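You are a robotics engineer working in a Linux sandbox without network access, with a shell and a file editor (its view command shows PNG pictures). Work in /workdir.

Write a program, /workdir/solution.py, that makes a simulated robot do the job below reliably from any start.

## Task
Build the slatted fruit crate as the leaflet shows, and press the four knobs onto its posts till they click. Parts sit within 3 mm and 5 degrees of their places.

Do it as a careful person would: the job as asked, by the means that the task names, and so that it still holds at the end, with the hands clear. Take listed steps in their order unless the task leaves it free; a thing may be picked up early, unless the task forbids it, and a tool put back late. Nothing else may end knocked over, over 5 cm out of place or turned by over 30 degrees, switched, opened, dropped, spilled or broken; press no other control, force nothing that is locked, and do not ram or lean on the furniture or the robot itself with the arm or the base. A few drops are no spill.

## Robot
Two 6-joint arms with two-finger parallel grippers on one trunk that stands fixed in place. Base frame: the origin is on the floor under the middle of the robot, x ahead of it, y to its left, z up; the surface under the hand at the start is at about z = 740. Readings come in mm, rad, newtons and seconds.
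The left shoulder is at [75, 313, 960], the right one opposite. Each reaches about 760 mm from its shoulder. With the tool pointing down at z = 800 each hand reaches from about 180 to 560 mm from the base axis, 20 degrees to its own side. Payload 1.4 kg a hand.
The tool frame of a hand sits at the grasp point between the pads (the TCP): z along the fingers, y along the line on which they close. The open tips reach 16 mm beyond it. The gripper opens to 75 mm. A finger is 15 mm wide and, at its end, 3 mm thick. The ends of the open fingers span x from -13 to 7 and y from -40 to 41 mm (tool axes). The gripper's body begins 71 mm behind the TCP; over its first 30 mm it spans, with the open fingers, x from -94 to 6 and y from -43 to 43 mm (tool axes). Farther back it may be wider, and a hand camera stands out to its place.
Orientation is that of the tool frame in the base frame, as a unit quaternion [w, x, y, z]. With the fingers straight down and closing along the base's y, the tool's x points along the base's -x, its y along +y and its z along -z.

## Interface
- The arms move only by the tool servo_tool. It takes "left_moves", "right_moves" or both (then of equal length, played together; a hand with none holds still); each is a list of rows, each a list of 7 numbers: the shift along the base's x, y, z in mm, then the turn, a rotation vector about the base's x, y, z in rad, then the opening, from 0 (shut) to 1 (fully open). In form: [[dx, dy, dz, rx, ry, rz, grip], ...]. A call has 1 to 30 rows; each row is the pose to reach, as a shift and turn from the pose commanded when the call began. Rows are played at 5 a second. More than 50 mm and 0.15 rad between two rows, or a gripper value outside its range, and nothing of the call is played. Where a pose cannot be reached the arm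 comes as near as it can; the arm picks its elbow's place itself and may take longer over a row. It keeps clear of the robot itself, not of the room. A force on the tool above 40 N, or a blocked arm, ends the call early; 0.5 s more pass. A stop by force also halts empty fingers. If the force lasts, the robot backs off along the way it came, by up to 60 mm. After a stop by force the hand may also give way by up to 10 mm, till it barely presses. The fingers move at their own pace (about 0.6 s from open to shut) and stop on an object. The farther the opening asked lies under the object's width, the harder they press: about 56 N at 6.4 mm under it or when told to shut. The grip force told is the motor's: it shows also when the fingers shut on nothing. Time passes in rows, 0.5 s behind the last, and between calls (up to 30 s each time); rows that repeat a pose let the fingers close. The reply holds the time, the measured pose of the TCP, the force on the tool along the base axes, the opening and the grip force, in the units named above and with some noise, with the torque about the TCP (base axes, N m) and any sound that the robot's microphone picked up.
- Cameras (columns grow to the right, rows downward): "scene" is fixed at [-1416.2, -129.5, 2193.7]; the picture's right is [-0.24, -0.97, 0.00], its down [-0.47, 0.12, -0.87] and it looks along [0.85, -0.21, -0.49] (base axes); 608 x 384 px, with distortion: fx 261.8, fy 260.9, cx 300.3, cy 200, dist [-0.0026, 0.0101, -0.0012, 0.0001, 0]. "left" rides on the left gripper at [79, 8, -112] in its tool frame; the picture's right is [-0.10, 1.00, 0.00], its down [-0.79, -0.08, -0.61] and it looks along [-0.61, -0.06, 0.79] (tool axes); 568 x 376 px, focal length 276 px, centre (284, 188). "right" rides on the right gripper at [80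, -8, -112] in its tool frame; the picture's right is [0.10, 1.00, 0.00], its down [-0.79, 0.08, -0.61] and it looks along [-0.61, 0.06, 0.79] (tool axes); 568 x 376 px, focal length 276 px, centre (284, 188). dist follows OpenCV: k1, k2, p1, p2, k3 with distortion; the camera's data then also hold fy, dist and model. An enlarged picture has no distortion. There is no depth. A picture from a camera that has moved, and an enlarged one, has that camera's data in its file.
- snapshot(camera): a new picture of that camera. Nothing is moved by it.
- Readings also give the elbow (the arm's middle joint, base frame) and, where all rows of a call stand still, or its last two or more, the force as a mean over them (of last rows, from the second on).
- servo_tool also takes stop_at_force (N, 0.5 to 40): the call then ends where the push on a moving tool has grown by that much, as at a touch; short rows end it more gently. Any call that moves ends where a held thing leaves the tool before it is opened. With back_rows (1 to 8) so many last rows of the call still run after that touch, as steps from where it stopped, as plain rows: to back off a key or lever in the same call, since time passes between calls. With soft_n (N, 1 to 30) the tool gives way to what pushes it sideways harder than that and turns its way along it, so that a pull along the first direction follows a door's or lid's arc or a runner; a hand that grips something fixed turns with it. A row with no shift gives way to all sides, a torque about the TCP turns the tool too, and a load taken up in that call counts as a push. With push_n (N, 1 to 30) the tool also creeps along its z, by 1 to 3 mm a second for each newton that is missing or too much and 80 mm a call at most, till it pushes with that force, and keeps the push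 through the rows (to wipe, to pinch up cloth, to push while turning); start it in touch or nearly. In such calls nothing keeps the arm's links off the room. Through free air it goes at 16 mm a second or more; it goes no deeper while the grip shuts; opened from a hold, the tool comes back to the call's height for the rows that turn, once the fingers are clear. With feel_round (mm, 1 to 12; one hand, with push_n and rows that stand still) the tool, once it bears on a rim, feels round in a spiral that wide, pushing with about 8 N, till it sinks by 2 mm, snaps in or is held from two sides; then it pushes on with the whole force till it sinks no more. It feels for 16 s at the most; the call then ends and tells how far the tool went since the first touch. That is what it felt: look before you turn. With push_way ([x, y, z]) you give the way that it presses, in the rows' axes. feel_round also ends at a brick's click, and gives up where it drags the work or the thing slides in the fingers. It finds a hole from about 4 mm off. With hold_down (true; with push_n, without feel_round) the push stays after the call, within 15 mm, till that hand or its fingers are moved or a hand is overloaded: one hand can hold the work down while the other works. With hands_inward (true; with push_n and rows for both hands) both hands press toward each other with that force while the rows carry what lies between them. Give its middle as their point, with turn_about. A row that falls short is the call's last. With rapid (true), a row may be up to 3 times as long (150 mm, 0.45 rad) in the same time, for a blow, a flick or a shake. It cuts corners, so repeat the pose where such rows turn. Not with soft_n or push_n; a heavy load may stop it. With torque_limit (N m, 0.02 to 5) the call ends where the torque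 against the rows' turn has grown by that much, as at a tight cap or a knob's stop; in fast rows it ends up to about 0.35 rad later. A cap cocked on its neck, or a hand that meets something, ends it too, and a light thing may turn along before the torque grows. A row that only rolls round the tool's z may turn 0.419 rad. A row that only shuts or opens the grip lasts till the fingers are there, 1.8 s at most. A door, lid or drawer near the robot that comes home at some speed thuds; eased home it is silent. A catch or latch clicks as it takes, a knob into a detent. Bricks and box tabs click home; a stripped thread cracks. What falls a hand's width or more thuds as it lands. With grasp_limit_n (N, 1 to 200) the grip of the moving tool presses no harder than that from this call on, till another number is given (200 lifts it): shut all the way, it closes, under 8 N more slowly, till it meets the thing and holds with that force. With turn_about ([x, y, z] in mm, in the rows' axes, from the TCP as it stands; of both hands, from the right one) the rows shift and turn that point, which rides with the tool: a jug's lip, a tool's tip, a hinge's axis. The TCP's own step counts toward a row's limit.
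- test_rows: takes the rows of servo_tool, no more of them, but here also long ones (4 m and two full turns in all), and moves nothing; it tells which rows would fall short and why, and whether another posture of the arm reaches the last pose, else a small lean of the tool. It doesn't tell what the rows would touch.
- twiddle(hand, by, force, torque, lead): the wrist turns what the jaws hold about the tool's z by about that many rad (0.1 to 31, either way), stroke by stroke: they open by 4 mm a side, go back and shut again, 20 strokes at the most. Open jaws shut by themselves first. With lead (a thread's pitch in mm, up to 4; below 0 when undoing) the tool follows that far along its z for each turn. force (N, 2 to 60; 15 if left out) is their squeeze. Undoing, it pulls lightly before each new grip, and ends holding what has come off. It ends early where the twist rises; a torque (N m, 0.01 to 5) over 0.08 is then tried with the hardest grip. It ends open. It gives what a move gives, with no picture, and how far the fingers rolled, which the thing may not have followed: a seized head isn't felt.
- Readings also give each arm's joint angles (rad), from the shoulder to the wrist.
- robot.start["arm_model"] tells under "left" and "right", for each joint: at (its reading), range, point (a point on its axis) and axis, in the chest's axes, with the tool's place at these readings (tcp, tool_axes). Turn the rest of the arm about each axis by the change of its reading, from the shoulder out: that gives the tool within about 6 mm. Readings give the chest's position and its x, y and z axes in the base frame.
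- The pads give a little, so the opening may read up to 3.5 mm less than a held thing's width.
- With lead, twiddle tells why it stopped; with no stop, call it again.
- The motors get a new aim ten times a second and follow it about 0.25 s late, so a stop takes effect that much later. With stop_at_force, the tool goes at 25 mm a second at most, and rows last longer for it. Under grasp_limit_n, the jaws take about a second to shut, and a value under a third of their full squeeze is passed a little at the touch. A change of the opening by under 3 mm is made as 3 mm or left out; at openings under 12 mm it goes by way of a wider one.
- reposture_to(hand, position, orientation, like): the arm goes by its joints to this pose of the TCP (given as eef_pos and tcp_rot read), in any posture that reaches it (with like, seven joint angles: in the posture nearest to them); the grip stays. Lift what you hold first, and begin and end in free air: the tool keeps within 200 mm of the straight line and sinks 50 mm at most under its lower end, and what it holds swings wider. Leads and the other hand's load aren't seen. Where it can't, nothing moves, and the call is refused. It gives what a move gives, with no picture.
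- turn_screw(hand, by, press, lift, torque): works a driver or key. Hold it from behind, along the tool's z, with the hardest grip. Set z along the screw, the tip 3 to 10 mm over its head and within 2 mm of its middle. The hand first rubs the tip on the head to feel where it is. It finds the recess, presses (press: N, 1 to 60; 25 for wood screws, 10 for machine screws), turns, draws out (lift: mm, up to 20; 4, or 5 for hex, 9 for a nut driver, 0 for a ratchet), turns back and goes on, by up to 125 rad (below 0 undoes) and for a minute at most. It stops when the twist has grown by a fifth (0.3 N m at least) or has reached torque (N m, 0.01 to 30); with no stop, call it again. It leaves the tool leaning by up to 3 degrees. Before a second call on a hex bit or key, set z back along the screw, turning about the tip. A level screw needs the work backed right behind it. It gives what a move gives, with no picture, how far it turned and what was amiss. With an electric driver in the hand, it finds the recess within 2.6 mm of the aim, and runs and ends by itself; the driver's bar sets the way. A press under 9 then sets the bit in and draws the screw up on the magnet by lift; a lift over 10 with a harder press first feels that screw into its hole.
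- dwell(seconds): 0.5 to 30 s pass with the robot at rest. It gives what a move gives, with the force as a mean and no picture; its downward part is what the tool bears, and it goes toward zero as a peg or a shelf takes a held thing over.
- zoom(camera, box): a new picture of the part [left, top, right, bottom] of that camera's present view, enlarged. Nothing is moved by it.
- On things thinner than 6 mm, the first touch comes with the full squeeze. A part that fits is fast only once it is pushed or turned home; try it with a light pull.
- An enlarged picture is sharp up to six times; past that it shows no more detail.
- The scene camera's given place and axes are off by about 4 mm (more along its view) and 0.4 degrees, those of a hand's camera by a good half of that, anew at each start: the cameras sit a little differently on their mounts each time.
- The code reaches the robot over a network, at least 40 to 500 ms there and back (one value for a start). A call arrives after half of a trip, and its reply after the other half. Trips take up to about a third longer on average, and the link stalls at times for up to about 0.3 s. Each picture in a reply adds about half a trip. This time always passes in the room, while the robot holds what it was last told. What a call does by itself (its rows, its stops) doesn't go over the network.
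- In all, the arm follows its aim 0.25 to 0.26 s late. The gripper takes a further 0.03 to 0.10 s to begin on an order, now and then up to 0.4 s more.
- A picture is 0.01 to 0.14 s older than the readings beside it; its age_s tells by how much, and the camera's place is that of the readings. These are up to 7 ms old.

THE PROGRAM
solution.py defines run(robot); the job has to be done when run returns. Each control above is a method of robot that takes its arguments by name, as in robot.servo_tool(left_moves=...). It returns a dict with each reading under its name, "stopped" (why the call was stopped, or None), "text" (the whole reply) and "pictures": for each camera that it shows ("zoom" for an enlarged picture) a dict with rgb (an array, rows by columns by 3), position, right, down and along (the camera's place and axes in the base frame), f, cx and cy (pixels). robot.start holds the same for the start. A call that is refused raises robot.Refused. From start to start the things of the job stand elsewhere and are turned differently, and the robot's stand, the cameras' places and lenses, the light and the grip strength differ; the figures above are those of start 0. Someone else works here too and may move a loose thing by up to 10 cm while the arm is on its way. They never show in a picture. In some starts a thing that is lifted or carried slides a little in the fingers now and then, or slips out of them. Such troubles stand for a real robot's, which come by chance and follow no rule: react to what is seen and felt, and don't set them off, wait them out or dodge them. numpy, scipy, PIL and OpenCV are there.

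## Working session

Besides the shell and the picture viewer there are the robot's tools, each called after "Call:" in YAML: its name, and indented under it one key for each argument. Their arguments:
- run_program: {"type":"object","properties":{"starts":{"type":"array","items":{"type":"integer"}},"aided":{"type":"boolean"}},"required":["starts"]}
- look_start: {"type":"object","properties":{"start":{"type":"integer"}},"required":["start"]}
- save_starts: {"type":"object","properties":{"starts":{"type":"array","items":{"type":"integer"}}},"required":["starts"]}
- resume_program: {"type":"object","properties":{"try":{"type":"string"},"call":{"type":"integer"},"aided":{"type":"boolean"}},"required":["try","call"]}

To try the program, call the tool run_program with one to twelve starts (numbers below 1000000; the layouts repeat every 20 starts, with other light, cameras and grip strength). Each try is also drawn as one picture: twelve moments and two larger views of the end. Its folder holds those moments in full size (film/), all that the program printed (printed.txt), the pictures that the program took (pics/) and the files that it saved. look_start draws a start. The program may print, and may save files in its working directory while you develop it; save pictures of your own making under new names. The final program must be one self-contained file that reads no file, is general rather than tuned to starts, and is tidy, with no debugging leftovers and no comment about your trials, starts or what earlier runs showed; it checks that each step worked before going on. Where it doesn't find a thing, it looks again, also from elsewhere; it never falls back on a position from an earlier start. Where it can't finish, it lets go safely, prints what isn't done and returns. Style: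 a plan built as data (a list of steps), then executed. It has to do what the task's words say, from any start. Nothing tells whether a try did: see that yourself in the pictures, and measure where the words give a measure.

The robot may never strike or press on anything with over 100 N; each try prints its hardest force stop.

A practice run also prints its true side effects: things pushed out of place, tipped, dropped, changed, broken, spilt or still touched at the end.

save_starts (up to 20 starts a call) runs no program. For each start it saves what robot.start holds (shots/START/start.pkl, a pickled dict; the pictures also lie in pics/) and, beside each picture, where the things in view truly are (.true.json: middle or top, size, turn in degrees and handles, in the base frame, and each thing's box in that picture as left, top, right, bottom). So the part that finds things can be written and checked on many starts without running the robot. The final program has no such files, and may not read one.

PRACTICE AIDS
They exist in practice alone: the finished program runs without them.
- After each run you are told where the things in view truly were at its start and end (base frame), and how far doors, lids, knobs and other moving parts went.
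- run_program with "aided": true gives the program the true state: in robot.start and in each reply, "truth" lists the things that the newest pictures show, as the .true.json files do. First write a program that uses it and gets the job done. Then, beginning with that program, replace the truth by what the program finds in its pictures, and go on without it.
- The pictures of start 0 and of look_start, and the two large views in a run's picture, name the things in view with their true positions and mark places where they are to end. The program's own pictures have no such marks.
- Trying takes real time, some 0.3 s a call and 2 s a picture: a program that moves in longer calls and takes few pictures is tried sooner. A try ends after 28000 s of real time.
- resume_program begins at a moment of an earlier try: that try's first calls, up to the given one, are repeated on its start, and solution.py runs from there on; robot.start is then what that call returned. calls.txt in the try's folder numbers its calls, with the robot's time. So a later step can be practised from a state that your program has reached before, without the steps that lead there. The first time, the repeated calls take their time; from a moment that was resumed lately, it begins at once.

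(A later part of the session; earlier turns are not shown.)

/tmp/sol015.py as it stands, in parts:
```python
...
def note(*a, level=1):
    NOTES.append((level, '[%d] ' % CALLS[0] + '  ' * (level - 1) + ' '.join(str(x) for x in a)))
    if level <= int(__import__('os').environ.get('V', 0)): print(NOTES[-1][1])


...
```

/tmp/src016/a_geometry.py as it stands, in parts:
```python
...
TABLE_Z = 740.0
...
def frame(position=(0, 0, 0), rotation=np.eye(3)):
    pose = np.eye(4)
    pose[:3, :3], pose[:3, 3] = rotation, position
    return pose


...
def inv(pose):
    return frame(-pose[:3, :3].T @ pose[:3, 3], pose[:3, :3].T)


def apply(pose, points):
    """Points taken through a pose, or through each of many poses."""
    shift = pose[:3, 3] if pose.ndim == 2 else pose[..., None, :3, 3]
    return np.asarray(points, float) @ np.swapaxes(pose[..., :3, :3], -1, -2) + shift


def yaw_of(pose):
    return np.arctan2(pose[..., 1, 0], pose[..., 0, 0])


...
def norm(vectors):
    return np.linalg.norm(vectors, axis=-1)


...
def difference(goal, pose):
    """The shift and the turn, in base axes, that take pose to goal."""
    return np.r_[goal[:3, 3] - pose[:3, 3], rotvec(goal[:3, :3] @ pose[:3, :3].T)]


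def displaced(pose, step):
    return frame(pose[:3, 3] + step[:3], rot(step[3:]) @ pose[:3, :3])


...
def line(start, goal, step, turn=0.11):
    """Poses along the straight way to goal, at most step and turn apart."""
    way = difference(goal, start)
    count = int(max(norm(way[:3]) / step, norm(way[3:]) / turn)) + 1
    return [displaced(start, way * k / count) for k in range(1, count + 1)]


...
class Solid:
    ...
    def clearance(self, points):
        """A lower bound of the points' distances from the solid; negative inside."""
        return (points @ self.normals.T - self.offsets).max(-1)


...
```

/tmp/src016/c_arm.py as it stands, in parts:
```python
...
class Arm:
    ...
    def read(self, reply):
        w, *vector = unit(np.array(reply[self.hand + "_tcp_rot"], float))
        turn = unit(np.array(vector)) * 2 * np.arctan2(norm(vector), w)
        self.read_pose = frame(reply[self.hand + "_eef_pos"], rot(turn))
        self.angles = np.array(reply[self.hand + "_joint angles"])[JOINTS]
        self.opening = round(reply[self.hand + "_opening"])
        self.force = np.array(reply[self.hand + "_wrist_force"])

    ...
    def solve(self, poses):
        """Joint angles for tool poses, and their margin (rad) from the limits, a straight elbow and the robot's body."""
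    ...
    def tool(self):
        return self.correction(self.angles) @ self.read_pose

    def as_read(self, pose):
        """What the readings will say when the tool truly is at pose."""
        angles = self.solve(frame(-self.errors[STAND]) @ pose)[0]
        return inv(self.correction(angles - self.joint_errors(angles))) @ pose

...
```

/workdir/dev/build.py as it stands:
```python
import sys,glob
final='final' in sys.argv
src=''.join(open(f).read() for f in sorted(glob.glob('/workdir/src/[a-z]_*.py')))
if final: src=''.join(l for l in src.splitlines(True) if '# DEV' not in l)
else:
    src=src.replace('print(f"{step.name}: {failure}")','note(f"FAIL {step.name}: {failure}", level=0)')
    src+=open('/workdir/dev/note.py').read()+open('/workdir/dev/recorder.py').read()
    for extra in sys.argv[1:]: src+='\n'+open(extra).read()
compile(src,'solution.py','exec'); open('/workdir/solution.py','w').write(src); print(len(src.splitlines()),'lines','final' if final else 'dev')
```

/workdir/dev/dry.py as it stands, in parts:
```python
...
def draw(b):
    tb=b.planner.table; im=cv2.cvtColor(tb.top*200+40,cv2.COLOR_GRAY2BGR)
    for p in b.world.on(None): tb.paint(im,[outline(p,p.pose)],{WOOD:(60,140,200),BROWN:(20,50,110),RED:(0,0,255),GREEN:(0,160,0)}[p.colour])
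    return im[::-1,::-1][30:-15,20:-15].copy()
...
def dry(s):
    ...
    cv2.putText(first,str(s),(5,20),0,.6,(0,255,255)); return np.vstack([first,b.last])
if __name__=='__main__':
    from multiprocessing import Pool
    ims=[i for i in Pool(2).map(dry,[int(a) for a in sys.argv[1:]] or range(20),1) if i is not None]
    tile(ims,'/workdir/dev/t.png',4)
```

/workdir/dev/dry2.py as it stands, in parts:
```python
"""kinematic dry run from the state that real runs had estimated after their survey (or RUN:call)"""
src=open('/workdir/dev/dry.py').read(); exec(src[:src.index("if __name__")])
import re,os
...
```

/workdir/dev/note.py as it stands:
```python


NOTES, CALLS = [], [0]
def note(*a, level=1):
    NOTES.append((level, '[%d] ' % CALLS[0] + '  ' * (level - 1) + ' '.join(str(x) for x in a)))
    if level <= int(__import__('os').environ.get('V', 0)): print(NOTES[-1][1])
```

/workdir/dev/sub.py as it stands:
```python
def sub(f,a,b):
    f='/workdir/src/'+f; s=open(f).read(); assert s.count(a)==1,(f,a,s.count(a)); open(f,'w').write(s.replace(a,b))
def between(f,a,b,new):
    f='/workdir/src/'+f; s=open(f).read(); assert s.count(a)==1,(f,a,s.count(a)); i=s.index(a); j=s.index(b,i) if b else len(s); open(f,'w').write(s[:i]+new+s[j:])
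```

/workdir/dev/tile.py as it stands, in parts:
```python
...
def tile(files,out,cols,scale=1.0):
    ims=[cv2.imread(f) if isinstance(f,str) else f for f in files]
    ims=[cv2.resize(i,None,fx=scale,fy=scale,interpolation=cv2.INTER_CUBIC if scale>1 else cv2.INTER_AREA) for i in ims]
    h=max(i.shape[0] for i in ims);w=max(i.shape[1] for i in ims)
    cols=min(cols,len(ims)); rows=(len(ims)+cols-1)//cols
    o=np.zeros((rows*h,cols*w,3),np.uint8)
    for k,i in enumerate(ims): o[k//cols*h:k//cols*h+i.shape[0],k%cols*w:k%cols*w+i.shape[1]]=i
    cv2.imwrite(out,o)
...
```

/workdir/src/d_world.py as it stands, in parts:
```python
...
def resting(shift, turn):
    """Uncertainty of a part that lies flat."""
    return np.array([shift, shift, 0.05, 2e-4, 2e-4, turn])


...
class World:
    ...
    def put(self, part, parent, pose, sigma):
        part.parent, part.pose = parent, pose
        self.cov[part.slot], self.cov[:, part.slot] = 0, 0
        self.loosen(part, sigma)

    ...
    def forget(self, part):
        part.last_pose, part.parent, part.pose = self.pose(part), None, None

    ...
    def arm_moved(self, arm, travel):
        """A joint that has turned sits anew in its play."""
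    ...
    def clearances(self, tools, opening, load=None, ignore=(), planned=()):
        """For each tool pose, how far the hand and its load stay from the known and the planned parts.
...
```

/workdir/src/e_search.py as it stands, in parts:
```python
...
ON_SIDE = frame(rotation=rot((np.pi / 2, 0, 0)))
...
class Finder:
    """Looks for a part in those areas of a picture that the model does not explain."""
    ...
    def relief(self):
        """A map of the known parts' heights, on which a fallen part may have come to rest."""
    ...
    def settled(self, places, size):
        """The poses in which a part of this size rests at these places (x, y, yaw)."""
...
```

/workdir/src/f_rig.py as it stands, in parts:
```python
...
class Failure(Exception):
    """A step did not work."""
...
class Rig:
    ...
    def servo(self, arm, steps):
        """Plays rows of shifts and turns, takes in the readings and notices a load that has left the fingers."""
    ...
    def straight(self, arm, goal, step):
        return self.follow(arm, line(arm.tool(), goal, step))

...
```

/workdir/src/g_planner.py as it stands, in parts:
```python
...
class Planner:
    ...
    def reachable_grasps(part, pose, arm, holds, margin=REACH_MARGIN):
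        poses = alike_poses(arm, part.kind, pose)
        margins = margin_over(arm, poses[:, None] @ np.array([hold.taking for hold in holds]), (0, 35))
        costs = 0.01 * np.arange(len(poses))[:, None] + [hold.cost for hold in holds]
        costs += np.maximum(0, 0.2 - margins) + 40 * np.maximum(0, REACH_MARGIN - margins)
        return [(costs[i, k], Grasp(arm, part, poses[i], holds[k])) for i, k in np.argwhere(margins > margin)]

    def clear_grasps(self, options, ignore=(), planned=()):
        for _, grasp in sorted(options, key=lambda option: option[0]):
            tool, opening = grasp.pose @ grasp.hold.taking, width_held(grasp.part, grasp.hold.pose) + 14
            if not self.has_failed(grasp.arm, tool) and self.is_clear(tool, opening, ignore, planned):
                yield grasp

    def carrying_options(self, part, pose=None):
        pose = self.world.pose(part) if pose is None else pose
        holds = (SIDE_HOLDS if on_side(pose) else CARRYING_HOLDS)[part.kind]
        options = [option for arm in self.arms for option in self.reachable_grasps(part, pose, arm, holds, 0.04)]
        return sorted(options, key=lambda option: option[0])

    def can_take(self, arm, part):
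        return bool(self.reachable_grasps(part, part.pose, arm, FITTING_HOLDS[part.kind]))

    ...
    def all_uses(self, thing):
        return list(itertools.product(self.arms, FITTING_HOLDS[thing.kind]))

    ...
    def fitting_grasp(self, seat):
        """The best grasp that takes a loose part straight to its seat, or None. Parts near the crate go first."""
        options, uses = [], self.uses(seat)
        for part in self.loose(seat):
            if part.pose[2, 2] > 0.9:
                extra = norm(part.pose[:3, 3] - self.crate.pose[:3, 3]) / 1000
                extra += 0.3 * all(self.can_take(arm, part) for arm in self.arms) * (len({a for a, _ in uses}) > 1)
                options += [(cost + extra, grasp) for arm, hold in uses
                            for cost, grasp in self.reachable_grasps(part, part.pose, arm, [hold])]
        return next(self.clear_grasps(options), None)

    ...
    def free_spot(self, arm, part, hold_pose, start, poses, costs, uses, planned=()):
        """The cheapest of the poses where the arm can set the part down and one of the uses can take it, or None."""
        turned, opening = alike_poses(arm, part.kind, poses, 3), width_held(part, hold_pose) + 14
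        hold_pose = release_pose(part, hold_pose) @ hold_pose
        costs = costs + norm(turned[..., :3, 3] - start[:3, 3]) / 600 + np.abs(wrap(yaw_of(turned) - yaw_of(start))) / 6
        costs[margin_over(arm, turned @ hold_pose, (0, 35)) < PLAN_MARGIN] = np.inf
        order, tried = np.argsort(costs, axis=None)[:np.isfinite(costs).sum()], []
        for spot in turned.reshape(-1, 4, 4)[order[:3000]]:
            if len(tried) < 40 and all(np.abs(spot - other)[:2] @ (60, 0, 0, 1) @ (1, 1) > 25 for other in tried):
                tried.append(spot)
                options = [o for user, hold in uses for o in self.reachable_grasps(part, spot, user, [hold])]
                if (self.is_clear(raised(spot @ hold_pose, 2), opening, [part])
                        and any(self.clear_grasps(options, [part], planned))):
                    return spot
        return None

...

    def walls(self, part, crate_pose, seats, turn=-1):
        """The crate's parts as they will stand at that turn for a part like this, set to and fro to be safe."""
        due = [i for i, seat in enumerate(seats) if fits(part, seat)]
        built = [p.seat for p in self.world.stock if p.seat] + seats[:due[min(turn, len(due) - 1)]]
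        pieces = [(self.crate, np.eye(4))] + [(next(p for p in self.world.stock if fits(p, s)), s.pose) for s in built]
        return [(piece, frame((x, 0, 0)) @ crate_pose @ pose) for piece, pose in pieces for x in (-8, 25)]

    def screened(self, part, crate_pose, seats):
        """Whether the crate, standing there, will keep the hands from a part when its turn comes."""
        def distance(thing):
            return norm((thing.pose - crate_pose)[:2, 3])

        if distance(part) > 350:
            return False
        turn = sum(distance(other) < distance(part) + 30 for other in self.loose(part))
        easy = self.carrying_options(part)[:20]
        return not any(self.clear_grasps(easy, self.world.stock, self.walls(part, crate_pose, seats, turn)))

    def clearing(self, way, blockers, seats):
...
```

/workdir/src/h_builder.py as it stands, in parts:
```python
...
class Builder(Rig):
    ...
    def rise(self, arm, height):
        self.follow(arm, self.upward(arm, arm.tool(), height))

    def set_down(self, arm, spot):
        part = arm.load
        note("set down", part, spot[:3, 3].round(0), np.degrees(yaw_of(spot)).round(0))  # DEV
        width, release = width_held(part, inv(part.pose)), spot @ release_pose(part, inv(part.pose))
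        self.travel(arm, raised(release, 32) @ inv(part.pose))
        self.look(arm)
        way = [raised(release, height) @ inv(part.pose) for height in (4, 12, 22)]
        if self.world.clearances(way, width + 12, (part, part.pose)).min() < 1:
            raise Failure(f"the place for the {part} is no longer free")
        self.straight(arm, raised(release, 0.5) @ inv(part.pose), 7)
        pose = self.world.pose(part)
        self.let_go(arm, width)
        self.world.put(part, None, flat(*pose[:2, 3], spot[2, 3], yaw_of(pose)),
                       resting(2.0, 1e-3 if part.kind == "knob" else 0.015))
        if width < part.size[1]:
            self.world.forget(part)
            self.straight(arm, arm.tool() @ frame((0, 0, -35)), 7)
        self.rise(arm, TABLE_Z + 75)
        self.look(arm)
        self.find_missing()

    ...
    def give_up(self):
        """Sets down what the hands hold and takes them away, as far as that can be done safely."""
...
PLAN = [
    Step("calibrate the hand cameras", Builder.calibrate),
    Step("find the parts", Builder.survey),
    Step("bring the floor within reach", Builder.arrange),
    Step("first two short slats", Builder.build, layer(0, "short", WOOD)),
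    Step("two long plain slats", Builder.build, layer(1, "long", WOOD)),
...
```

View /workdir/dev/t2.png

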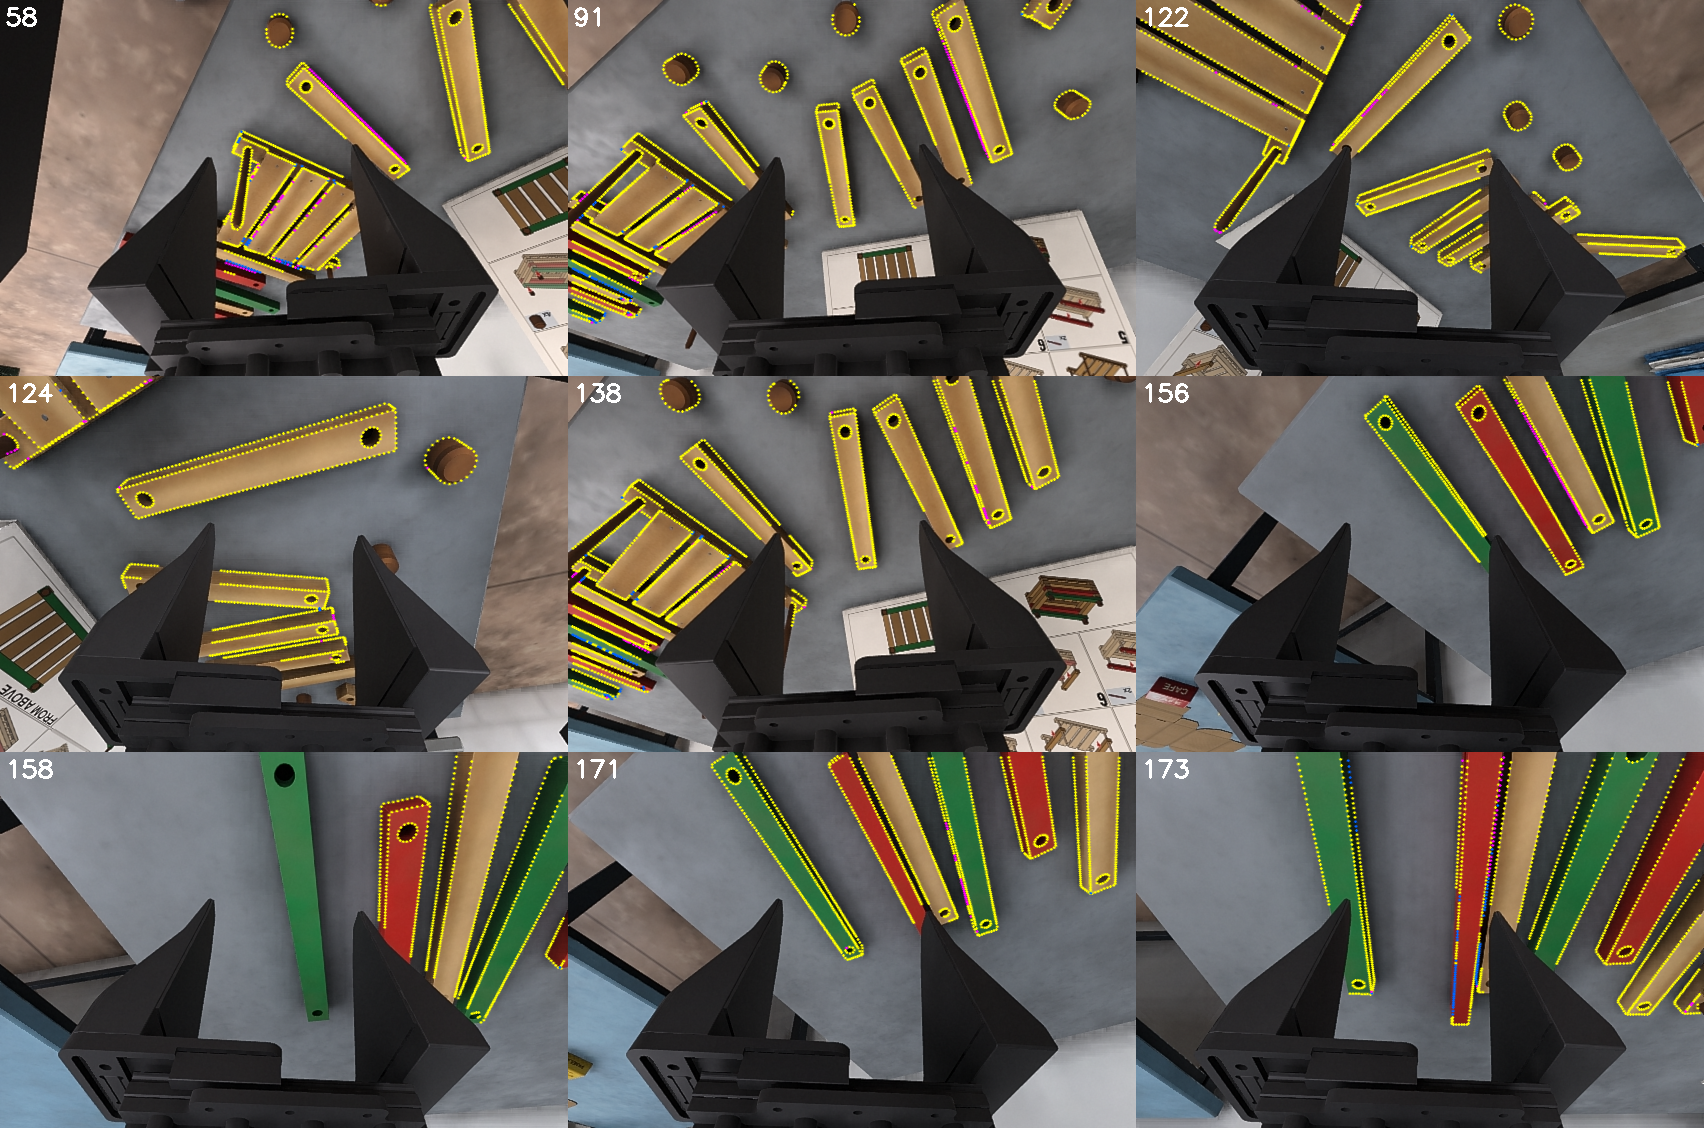

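```bash
cd /workdir && export OMP_NUM_THREADS=1 OPENBLAS_NUM_THREADS=1 && cat > dev/dry3.py <<'E'
"""dry run with slats that fall at random (on their side, against or onto neighbours)"""
src=open('/workdir/dev/dry.py').read(); exec(src[:src.index("if __name__")])
ATTEMPTS=6
Base=Dry
class Dry(Base):
    pushes=0
    def look(self,arm):
        super().look(arm)
        for p in self.world.stock:
            if p.pose is None: self.world.put(p,None,p.last_pose,resting(1,.01))
    def push(self,*a): self.pushes+=1; print('   push',a[1]); super().push(*a)
    def fit_on(self,arm,seat):
        if not hasattr(self,'rng'): self.rng=np.random.default_rng(int(abs(self.crate.pose[0,3])*10)+SEED)
        rng=self.rng; part=arm.load
        if rng.random()<0.2:
            pose=self.world.pose(part); side=part.kind!='knob' and rng.random()<0.4; size=part.size[[0,2,1]] if side else part.size
            arm.load=None; arm.opening=0; self.world.forget(part)
            f=Finder.__new__(Finder); f.world=self.world; f.part=part; f.ground=f.relief()
            for _ in range(300):
                pl=np.array([[*pose[:2,3],yaw_of(pose)]])+rng.normal(size=3)*(15,12,0.12)*(1+_/100); q=f.settled(pl,size)[0]; q=q@ON_SIDE if side else q
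                gap=min(s.clearance(apply(inv(self.world.pose(o))@q,part.cloud)).min() for o in self.world.parts for s in o.solids)
                if gap>-(1.5 if q[2,3]>754 else 0): break
            self.world.put(part,None,q,resting(1,.01)); print('  ',self.s,'drop',part,'side'*side,q[:3,3].round(0),'gap %.0f'%gap); self.last=draw(self)
            raise Failure('dropped')
        super().fit_on(arm,seat)
    def carry_out(self,step):
        import io,contextlib
        o=io.StringIO()
        with contextlib.redirect_stdout(o): ok=super().carry_out(step)
        t=[l for l in o.getvalue().splitlines() if not l.endswith(': dropped')]
        if not ok: self.last=draw(self)
        if any('drop' not in l for l in t) or os.environ.get('ALL'): print('\n'.join(t))
        return ok
import os; SEED=int(os.environ.get('SEED',0))
def one(s): Dry.s=s; return dry(s)
if __name__=='__main__':
    from multiprocessing import Pool
    ims=[i for i in Pool(2).map(one,[int(a) for a in sys.argv[1:]] or range(20),1) if i is not None]
    tile(ims,'/workdir/dev/t.png',4)
E
V=0 timeout 570 python3 dev/dry3.py 0 1 2 3 4 5 6 7 8 9 2>&1 | cut -c1-200 | tail -70
```

```text
0 OK moves 5 pulls 1 crate [424. 140.] 51.0 looks 166 calls 256 rows 1519 15s
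2 OK moves 5 pulls 1 crate [ 412. -100.] 46.0 looks 174 calls 267 rows 1571 14s
3 OK moves 4 pulls 1 crate [ 436. -180.] -10.0 looks 172 calls 261 rows 1610 12s
4 OK moves 4 pulls 1 crate [400.  20.] 88.0 looks 172 calls 266 rows 1604 9s
5 OK moves 7 pulls 1 crate [412.  20.] -87.0 looks 186 calls 295 rows 1793 13s
6 OK moves 4 pulls 1 crate [460.   0.] 59.0 looks 184 calls 275 rows 1595 10s
7 OK moves 3 pulls 1 crate [ 424. -100.] 36.0 looks 154 calls 235 rows 1452 10s
8 OK moves 7 pulls 1 crate [448. 120.] 40.0 looks 202 calls 302 rows 1686 18s
9 OK moves 7 pulls 1 crate [460. -40.] 61.0 looks 190 calls 287 rows 1678 11s
bring the floor within reach: the crate could not be brought within reach
bring the floor within reach: the crate could not be brought within reach
bring the floor within reach: the crate could not be brought within reach
bring the floor within reach: the crate could not be brought within reach
bring the floor within reach: the crate could not be brought within reach
bring the floor within reach: the crate could not be brought within reach
  seat [562.01  84.98 764.  ] 2
   short plain slat [555. 130. 749.] 0.0 reachable 286 clear 59 spots 336 best margin 0.69
   short plain slat [516. 173. 749.] 1.0 reachable 354 clear 231 spots 364 best margin 0.7
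   short plain slat [569. 243. 749.] -5.0 reachable 264 clear 233 spots 398 best margin 0.68
   short plain slat [540. 300. 749.] 4.0 reachable 311 clear 287 spots 613 best margin 0.7
   short plain slat [450. 480. 749.] -174.0 reachable 379 clear 359 spots 1256 best margin 0.7
   short plain slat [637. 412. 749.] -9.0 reachable 151 clear 121 spots 863 best margin 0.58
1 FAILED moves 120 pulls 0 crate [560. -30.] 89.0 looks 720 calls 848 rows 2706 167s
```

```bash
cd /workdir && export OMP_NUM_THREADS=1 OPENBLAS_NUM_THREADS=1 && V=1 timeout 40 python3 -u dev/dry.py 1 2>&1 | cut -c1-200 | head -24
```

```text
[0] crate place [436.  -40.    1.2] cost 1.92 [knob, knob]
[0] take left knob [369.  87. 752.] hold [1. 0. 8.] -0.05
[5] set down knob [320. 140. 752.] -32.0
[10] crate place [436.  -40.    1.2] cost 1.92 [knob, knob]
[10] take left knob [320. 140. 752.] hold [1. 0. 8.] -0.05
[14] set down knob [320. 140. 752.] -32.0
[17] crate place [436.  -40.    1.2] cost 1.92 [knob, knob]
[17] take left knob [320. 140. 752.] hold [1. 0. 8.] -0.05
[21] set down knob [320. 140. 752.] -32.0
[24] crate place [436.  -40.    1.2] cost 1.92 [knob, knob]
[24] take left knob [320. 140. 752.] hold [1. 0. 8.] -0.05
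[28] set down knob [320. 140. 752.] -32.0
[31] crate place [436.  -40.    1.2] cost 1.92 [knob, knob]
[31] take left knob [320. 140. 752.] hold [1. 0. 8.] -0.05
[35] set down knob [320. 140. 752.] -32.0
[38] crate place [436.  -40.    1.2] cost 1.92 [knob, knob]
[38] take left knob [320. 140. 752.] hold [1. 0. 8.] -0.05
[42] set down knob [320. 140. 752.] -32.0
[45] crate place [436.  -40.    1.2] cost 1.92 [knob, knob]
[45] take left knob [320. 140. 752.] hold [1. 0. 8.] -0.05
[49] set down knob [320. 140. 752.] -32.0
[52] crate place [436.  -40.    1.2] cost 1.92 [knob, knob]
[52] take left knob [320. 140. 752.] hold [1. 0. 8.] -0.05
[56] set down knob [320. 140. 752.] -32.0
```

```bash
cd /workdir && export OMP_NUM_THREADS=1 OPENBLAS_NUM_THREADS=1 && python3 - <<'E'
exec(open('dev/sub.py').read())
G='g_planner.py'
sub(G,'''    def walls(self, part, crate_pose, seats, turn=-1):
        """The crate's parts as they will stand at that turn for a part like this, set to and fro to be safe."""''','''    def walls(self, part, crate_pose, seats, turn=-1, slack=12):
        """The crate's parts as they will stand at that turn for a part like this, set to and fro to be safe."""''')
sub(G,"for x in (-8, 25)]","for x in (-slack, 18 + slack)]")
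sub(G,'''        easy = self.carrying_options(part)[:20]
        return not any(self.clear_grasps(easy, self.world.stock, self.walls(part, crate_pose, seats, turn)))
''','''        easy = self.carrying_options(part)[:20] + self.fitting_options(part, part.pose, self.all_uses(part))
        return not any(self.clear_grasps(easy, self.world.stock, self.walls(part, crate_pose, seats, turn, 6)))
''')
sub(G,'''    def can_take(self''','''    def fitting_options(self, part, pose, uses):
        if pose[2, 2] < 0.9:
            return []
        return [option for arm, hold in uses for option in self.reachable_grasps(part, pose, arm, [hold])]

    def can_take(self''')
between(G,'''            if part.pose[2, 2] > 0.9:''','''        return next(self.clear_grasps(options), None)''','''            extra = norm(part.pose[:3, 3] - self.crate.pose[:3, 3]) / 1000
            extra += 0.3 * all(self.can_take(arm, part) for arm in self.arms) * (len({arm for arm, _ in uses}) > 1)
            options += [(cost + extra, grasp) for cost, grasp in self.fitting_options(part, part.pose, uses)]
''')
sub(G,'''                options = [o for user, hold in uses for o in self.reachable_grasps(part, spot, user, [hold])]
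''','')
sub(G,"any(self.clear_grasps(options, [part], planned))):","any(self.clear_grasps(self.fitting_options(part, spot, uses), [part], planned))):")
E
V=0 timeout 570 python3 dev/dry3.py 2>&1 | cut -c1-200 | tail -70
```

```text
1 OK moves 3 pulls 1 crate [436. -40.] 69.0 looks 166 calls 252 rows 1508 9s
0 OK moves 9 pulls 1 crate [412. 120.] 51.0 looks 226 calls 341 rows 1925 16s
2 OK moves 3 pulls 1 crate [ 424. -100.] 46.0 looks 154 calls 239 rows 1432 11s
3 OK moves 4 pulls 1 crate [ 436. -180.] -10.0 looks 172 calls 261 rows 1610 11s
4 OK moves 4 pulls 1 crate [400.  20.] 88.0 looks 172 calls 266 rows 1604 10s
5 OK moves 7 pulls 1 crate [412.  20.] -87.0 looks 186 calls 295 rows 1793 14s
6 OK moves 3 pulls 1 crate [460. -20.] 59.0 looks 178 calls 270 rows 1594 10s
7 OK moves 3 pulls 1 crate [ 424. -100.] 36.0 looks 154 calls 235 rows 1452 11s
8 OK moves 5 pulls 1 crate [460. 120.] 40.0 looks 190 calls 286 rows 1631 15s
9 OK moves 7 pulls 1 crate [460. -40.] 61.0 looks 190 calls 287 rows 1678 12s
10 OK moves 5 pulls 1 crate [412.  20.] -85.0 looks 174 calls 273 rows 1724 14s
11 OK moves 6 pulls 1 crate [400.  20.] -89.0 looks 184 calls 290 rows 1845 17s
12 OK moves 3 pulls 1 crate [424.  20.] 82.0 looks 154 calls 241 rows 1446 10s
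13 OK moves 5 pulls 1 crate [ 484. -140.] -31.0 looks 178 calls 277 rows 1659 11s
14 OK moves 7 pulls 1 crate [448.  -0.] 67.0 looks 202 calls 311 rows 1844 19s
15 OK moves 2 pulls 1 crate [ 376. -180.] 3.0 looks 164 calls 248 rows 1553 11s
16 OK moves 4 pulls 1 crate [424. -80.] 44.0 looks 160 calls 244 rows 1437 12s
   17 drop long red slat side [ 604. -355.  752.] gap 87
[124]    UNREACHABLE row -0.0 [ 517. -314.  796.] rise
17 OK moves 5 pulls 1 crate [484.  60.] 60.0 looks 178 calls 281 rows 1724 11s
18 OK moves 3 pulls 1 crate [ 400. -200.] -1.0 looks 166 calls 248 rows 1536 9s
19 OK moves 3 pulls 1 crate [ 460. -120.] -20.0 looks 166 calls 251 rows 1544 11s
```

```bash
cd /workdir && export OMP_NUM_THREADS=1 OPENBLAS_NUM_THREADS=1 && sed -i 's/if rng.random()<0.2:/if rng.random()<0.4:/; s/if gap>-(1.5 if q\[2,3\]>754 else 0): break/if -(1.5 if q[2,3]>754 else 0)<gap<5+_\/20: break/; s/ATTEMPTS=6/ATTEMPTS=12/' dev/dry3.py && V=0 timeout 570 python3 dev/dry3.py 0 1 2 3 4 5 6 7 8 9 10 11 2>&1 | cut -c1-160 | tail -90
```

```text
1 OK moves 7 pulls 1 crate [436. -40.] 69.0 looks 222 calls 333 rows 1892 14s
0 OK moves 9 pulls 1 crate [412. 120.] 51.0 looks 218 calls 324 rows 1839 17s
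2 OK moves 2 pulls 1 crate [ 424. -100.] 46.0 looks 172 calls 259 rows 1526 12s
3 OK moves 3 pulls 1 crate [ 436. -180.] -10.0 looks 170 calls 255 rows 1584 11s
5 OK moves 10 pulls 1 crate [412.  20.] -87.0 looks 224 calls 338 rows 1979 17s
4 OK moves 8 pulls 2 crate [424.  20.] 78.0 looks 236 calls 349 rows 2002 18s
6 OK moves 6 pulls 1 crate [460. -20.] 59.0 looks 200 calls 307 rows 1804 14s
7 OK moves 6 pulls 1 crate [ 424. -100.] 36.0 looks 200 calls 303 rows 1888 17s
8 OK moves 8 pulls 1 crate [460. 120.] 40.0 looks 204 calls 313 rows 1852 20s
   9 drop long plain slat side [ 501. -293.  752.] gap 4
[89] route [ 514.03 -212.74  815.  ] [ 482.39 -258.12  829.37] [17.83 29.26] 0.8015225191279711
two long plain slats: there is no free way for the arm
[90]    UNREACHABLE row -0.01 [ 514. -213.  828.] rise
[90] route [ 514.03 -212.74  828.  ] [ 496.87 -254.24  829.95] [17.89 29.26] 4.984968621383578
two long plain slats: there is no free way for the arm
[91]    UNREACHABLE row -0.06 [ 514. -213.  841.] rise
   9 drop long plain slat side [ 534. -426.  752.] gap 3
   9 drop long plain slat  [ 551. -240.  749.] gap 0
9 OK moves 12 pulls 1 crate [460. -40.] 61.0 looks 276 calls 403 rows 2211 18s
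10 OK moves 9 pulls 1 crate [412.  20.] -85.0 looks 230 calls 344 rows 2015 17s
11 OK moves 9 pulls 1 crate [400.  20.] -89.0 looks 222 calls 337 rows 2014 18s
```

```bash
cd /workdir && export OMP_NUM_THREADS=1 OPENBLAS_NUM_THREADS=1 && python3 - <<'E'
exec(open('dev/sub.py').read())
H='h_builder.py'
sub(H,'''            self.straight(arm, arm.tool() @ frame((0, 0, -35)), 7)
        self.rise(arm, TABLE_Z + 75)
''','''            self.straight(arm, arm.tool() @ frame((0, 0, -70)), 9)
        self.rise(arm, arm.tool()[2, 3] + 55)
''')
E
cat > dev/x_inject.py <<'E'
ATTEMPTS = 14
class Injecting(Builder):
    """drops parts on purpose to practise the recovery"""
    def drop(self, arm, way):
        rows = [[*map(float, difference(arm.as_read(p), arm.read_pose)), 0.0] for p in way]
        rows[-1][-1] = 0.7; rows += [rows[-1]] * 3
        r = self.robot.servo_tool(**{arm.hand + '_moves': rows}); arm.read(r); self.world.arm_moved(arm, np.ones(6))
        note('INJECT drop', arm.load, self.world.pose(arm.load)[:3, 3].round(), level=0)
        self.servo(arm, np.zeros((5, 6)))
    def take(self, grasp):
        super().take(grasp); arm, rng = grasp.arm, self.rng
        if rng.random() < self.rate and abs(grasp.hold.pose[1, 2]) < 0.5:
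            for _ in range(50):
                step = np.r_[rng.normal(size=2) * 14, rng.uniform(10, 100), 0, 0, rng.normal() * 0.12]
                goal = displaced(arm.tool(), step); goal = displaced(goal, np.r_[0, 0, 0, self.world.pose(arm.load)[:3, 0] * rng.normal() * 0.4])
                way = line(arm.tool(), goal, 25)
                if arm.solve(np.array(way))[1].min() > 0.1 and self.world.clearances(way, 60, (arm.load, arm.load.pose)).min() > 4: return self.drop(arm, way)
    def slide_down(self, arm, seat, depth):
        if self.rng.random() < self.rate / 3: self.drop(arm, [arm.tool()])
        super().slide_down(arm, seat, depth)
    def press(self, arm, goal, limit):
        if arm.load and self.rng.random() < self.rate: self.drop(arm, [arm.tool()])
        super().press(arm, goal, limit)
    def seems_seated(self, arm, part, seat):
        return super().seems_seated(arm, part, seat) and (part.kind == 'knob' or self.rng.random() > 0.15)
def real_run(robot):
    b = Injecting(robot, PLAN); seed = int(abs(robot.start['left_eef_pos'][0]) * 10)
    b.rng, b.rate = np.random.default_rng(seed), 0.3
    for number, step in enumerate(PLAN):
        if number == 2 and seed % 2: b.planner.unblocking = lambda part: None; note('no unblocking', level=0)
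        if not b.carry_out(step):
            b.give_up(); print('Not done', step.name); return
    print('The crate is built.')
E
python3 dev/build.py dev/x_inject.py
```

```text
2169 lines dev
```

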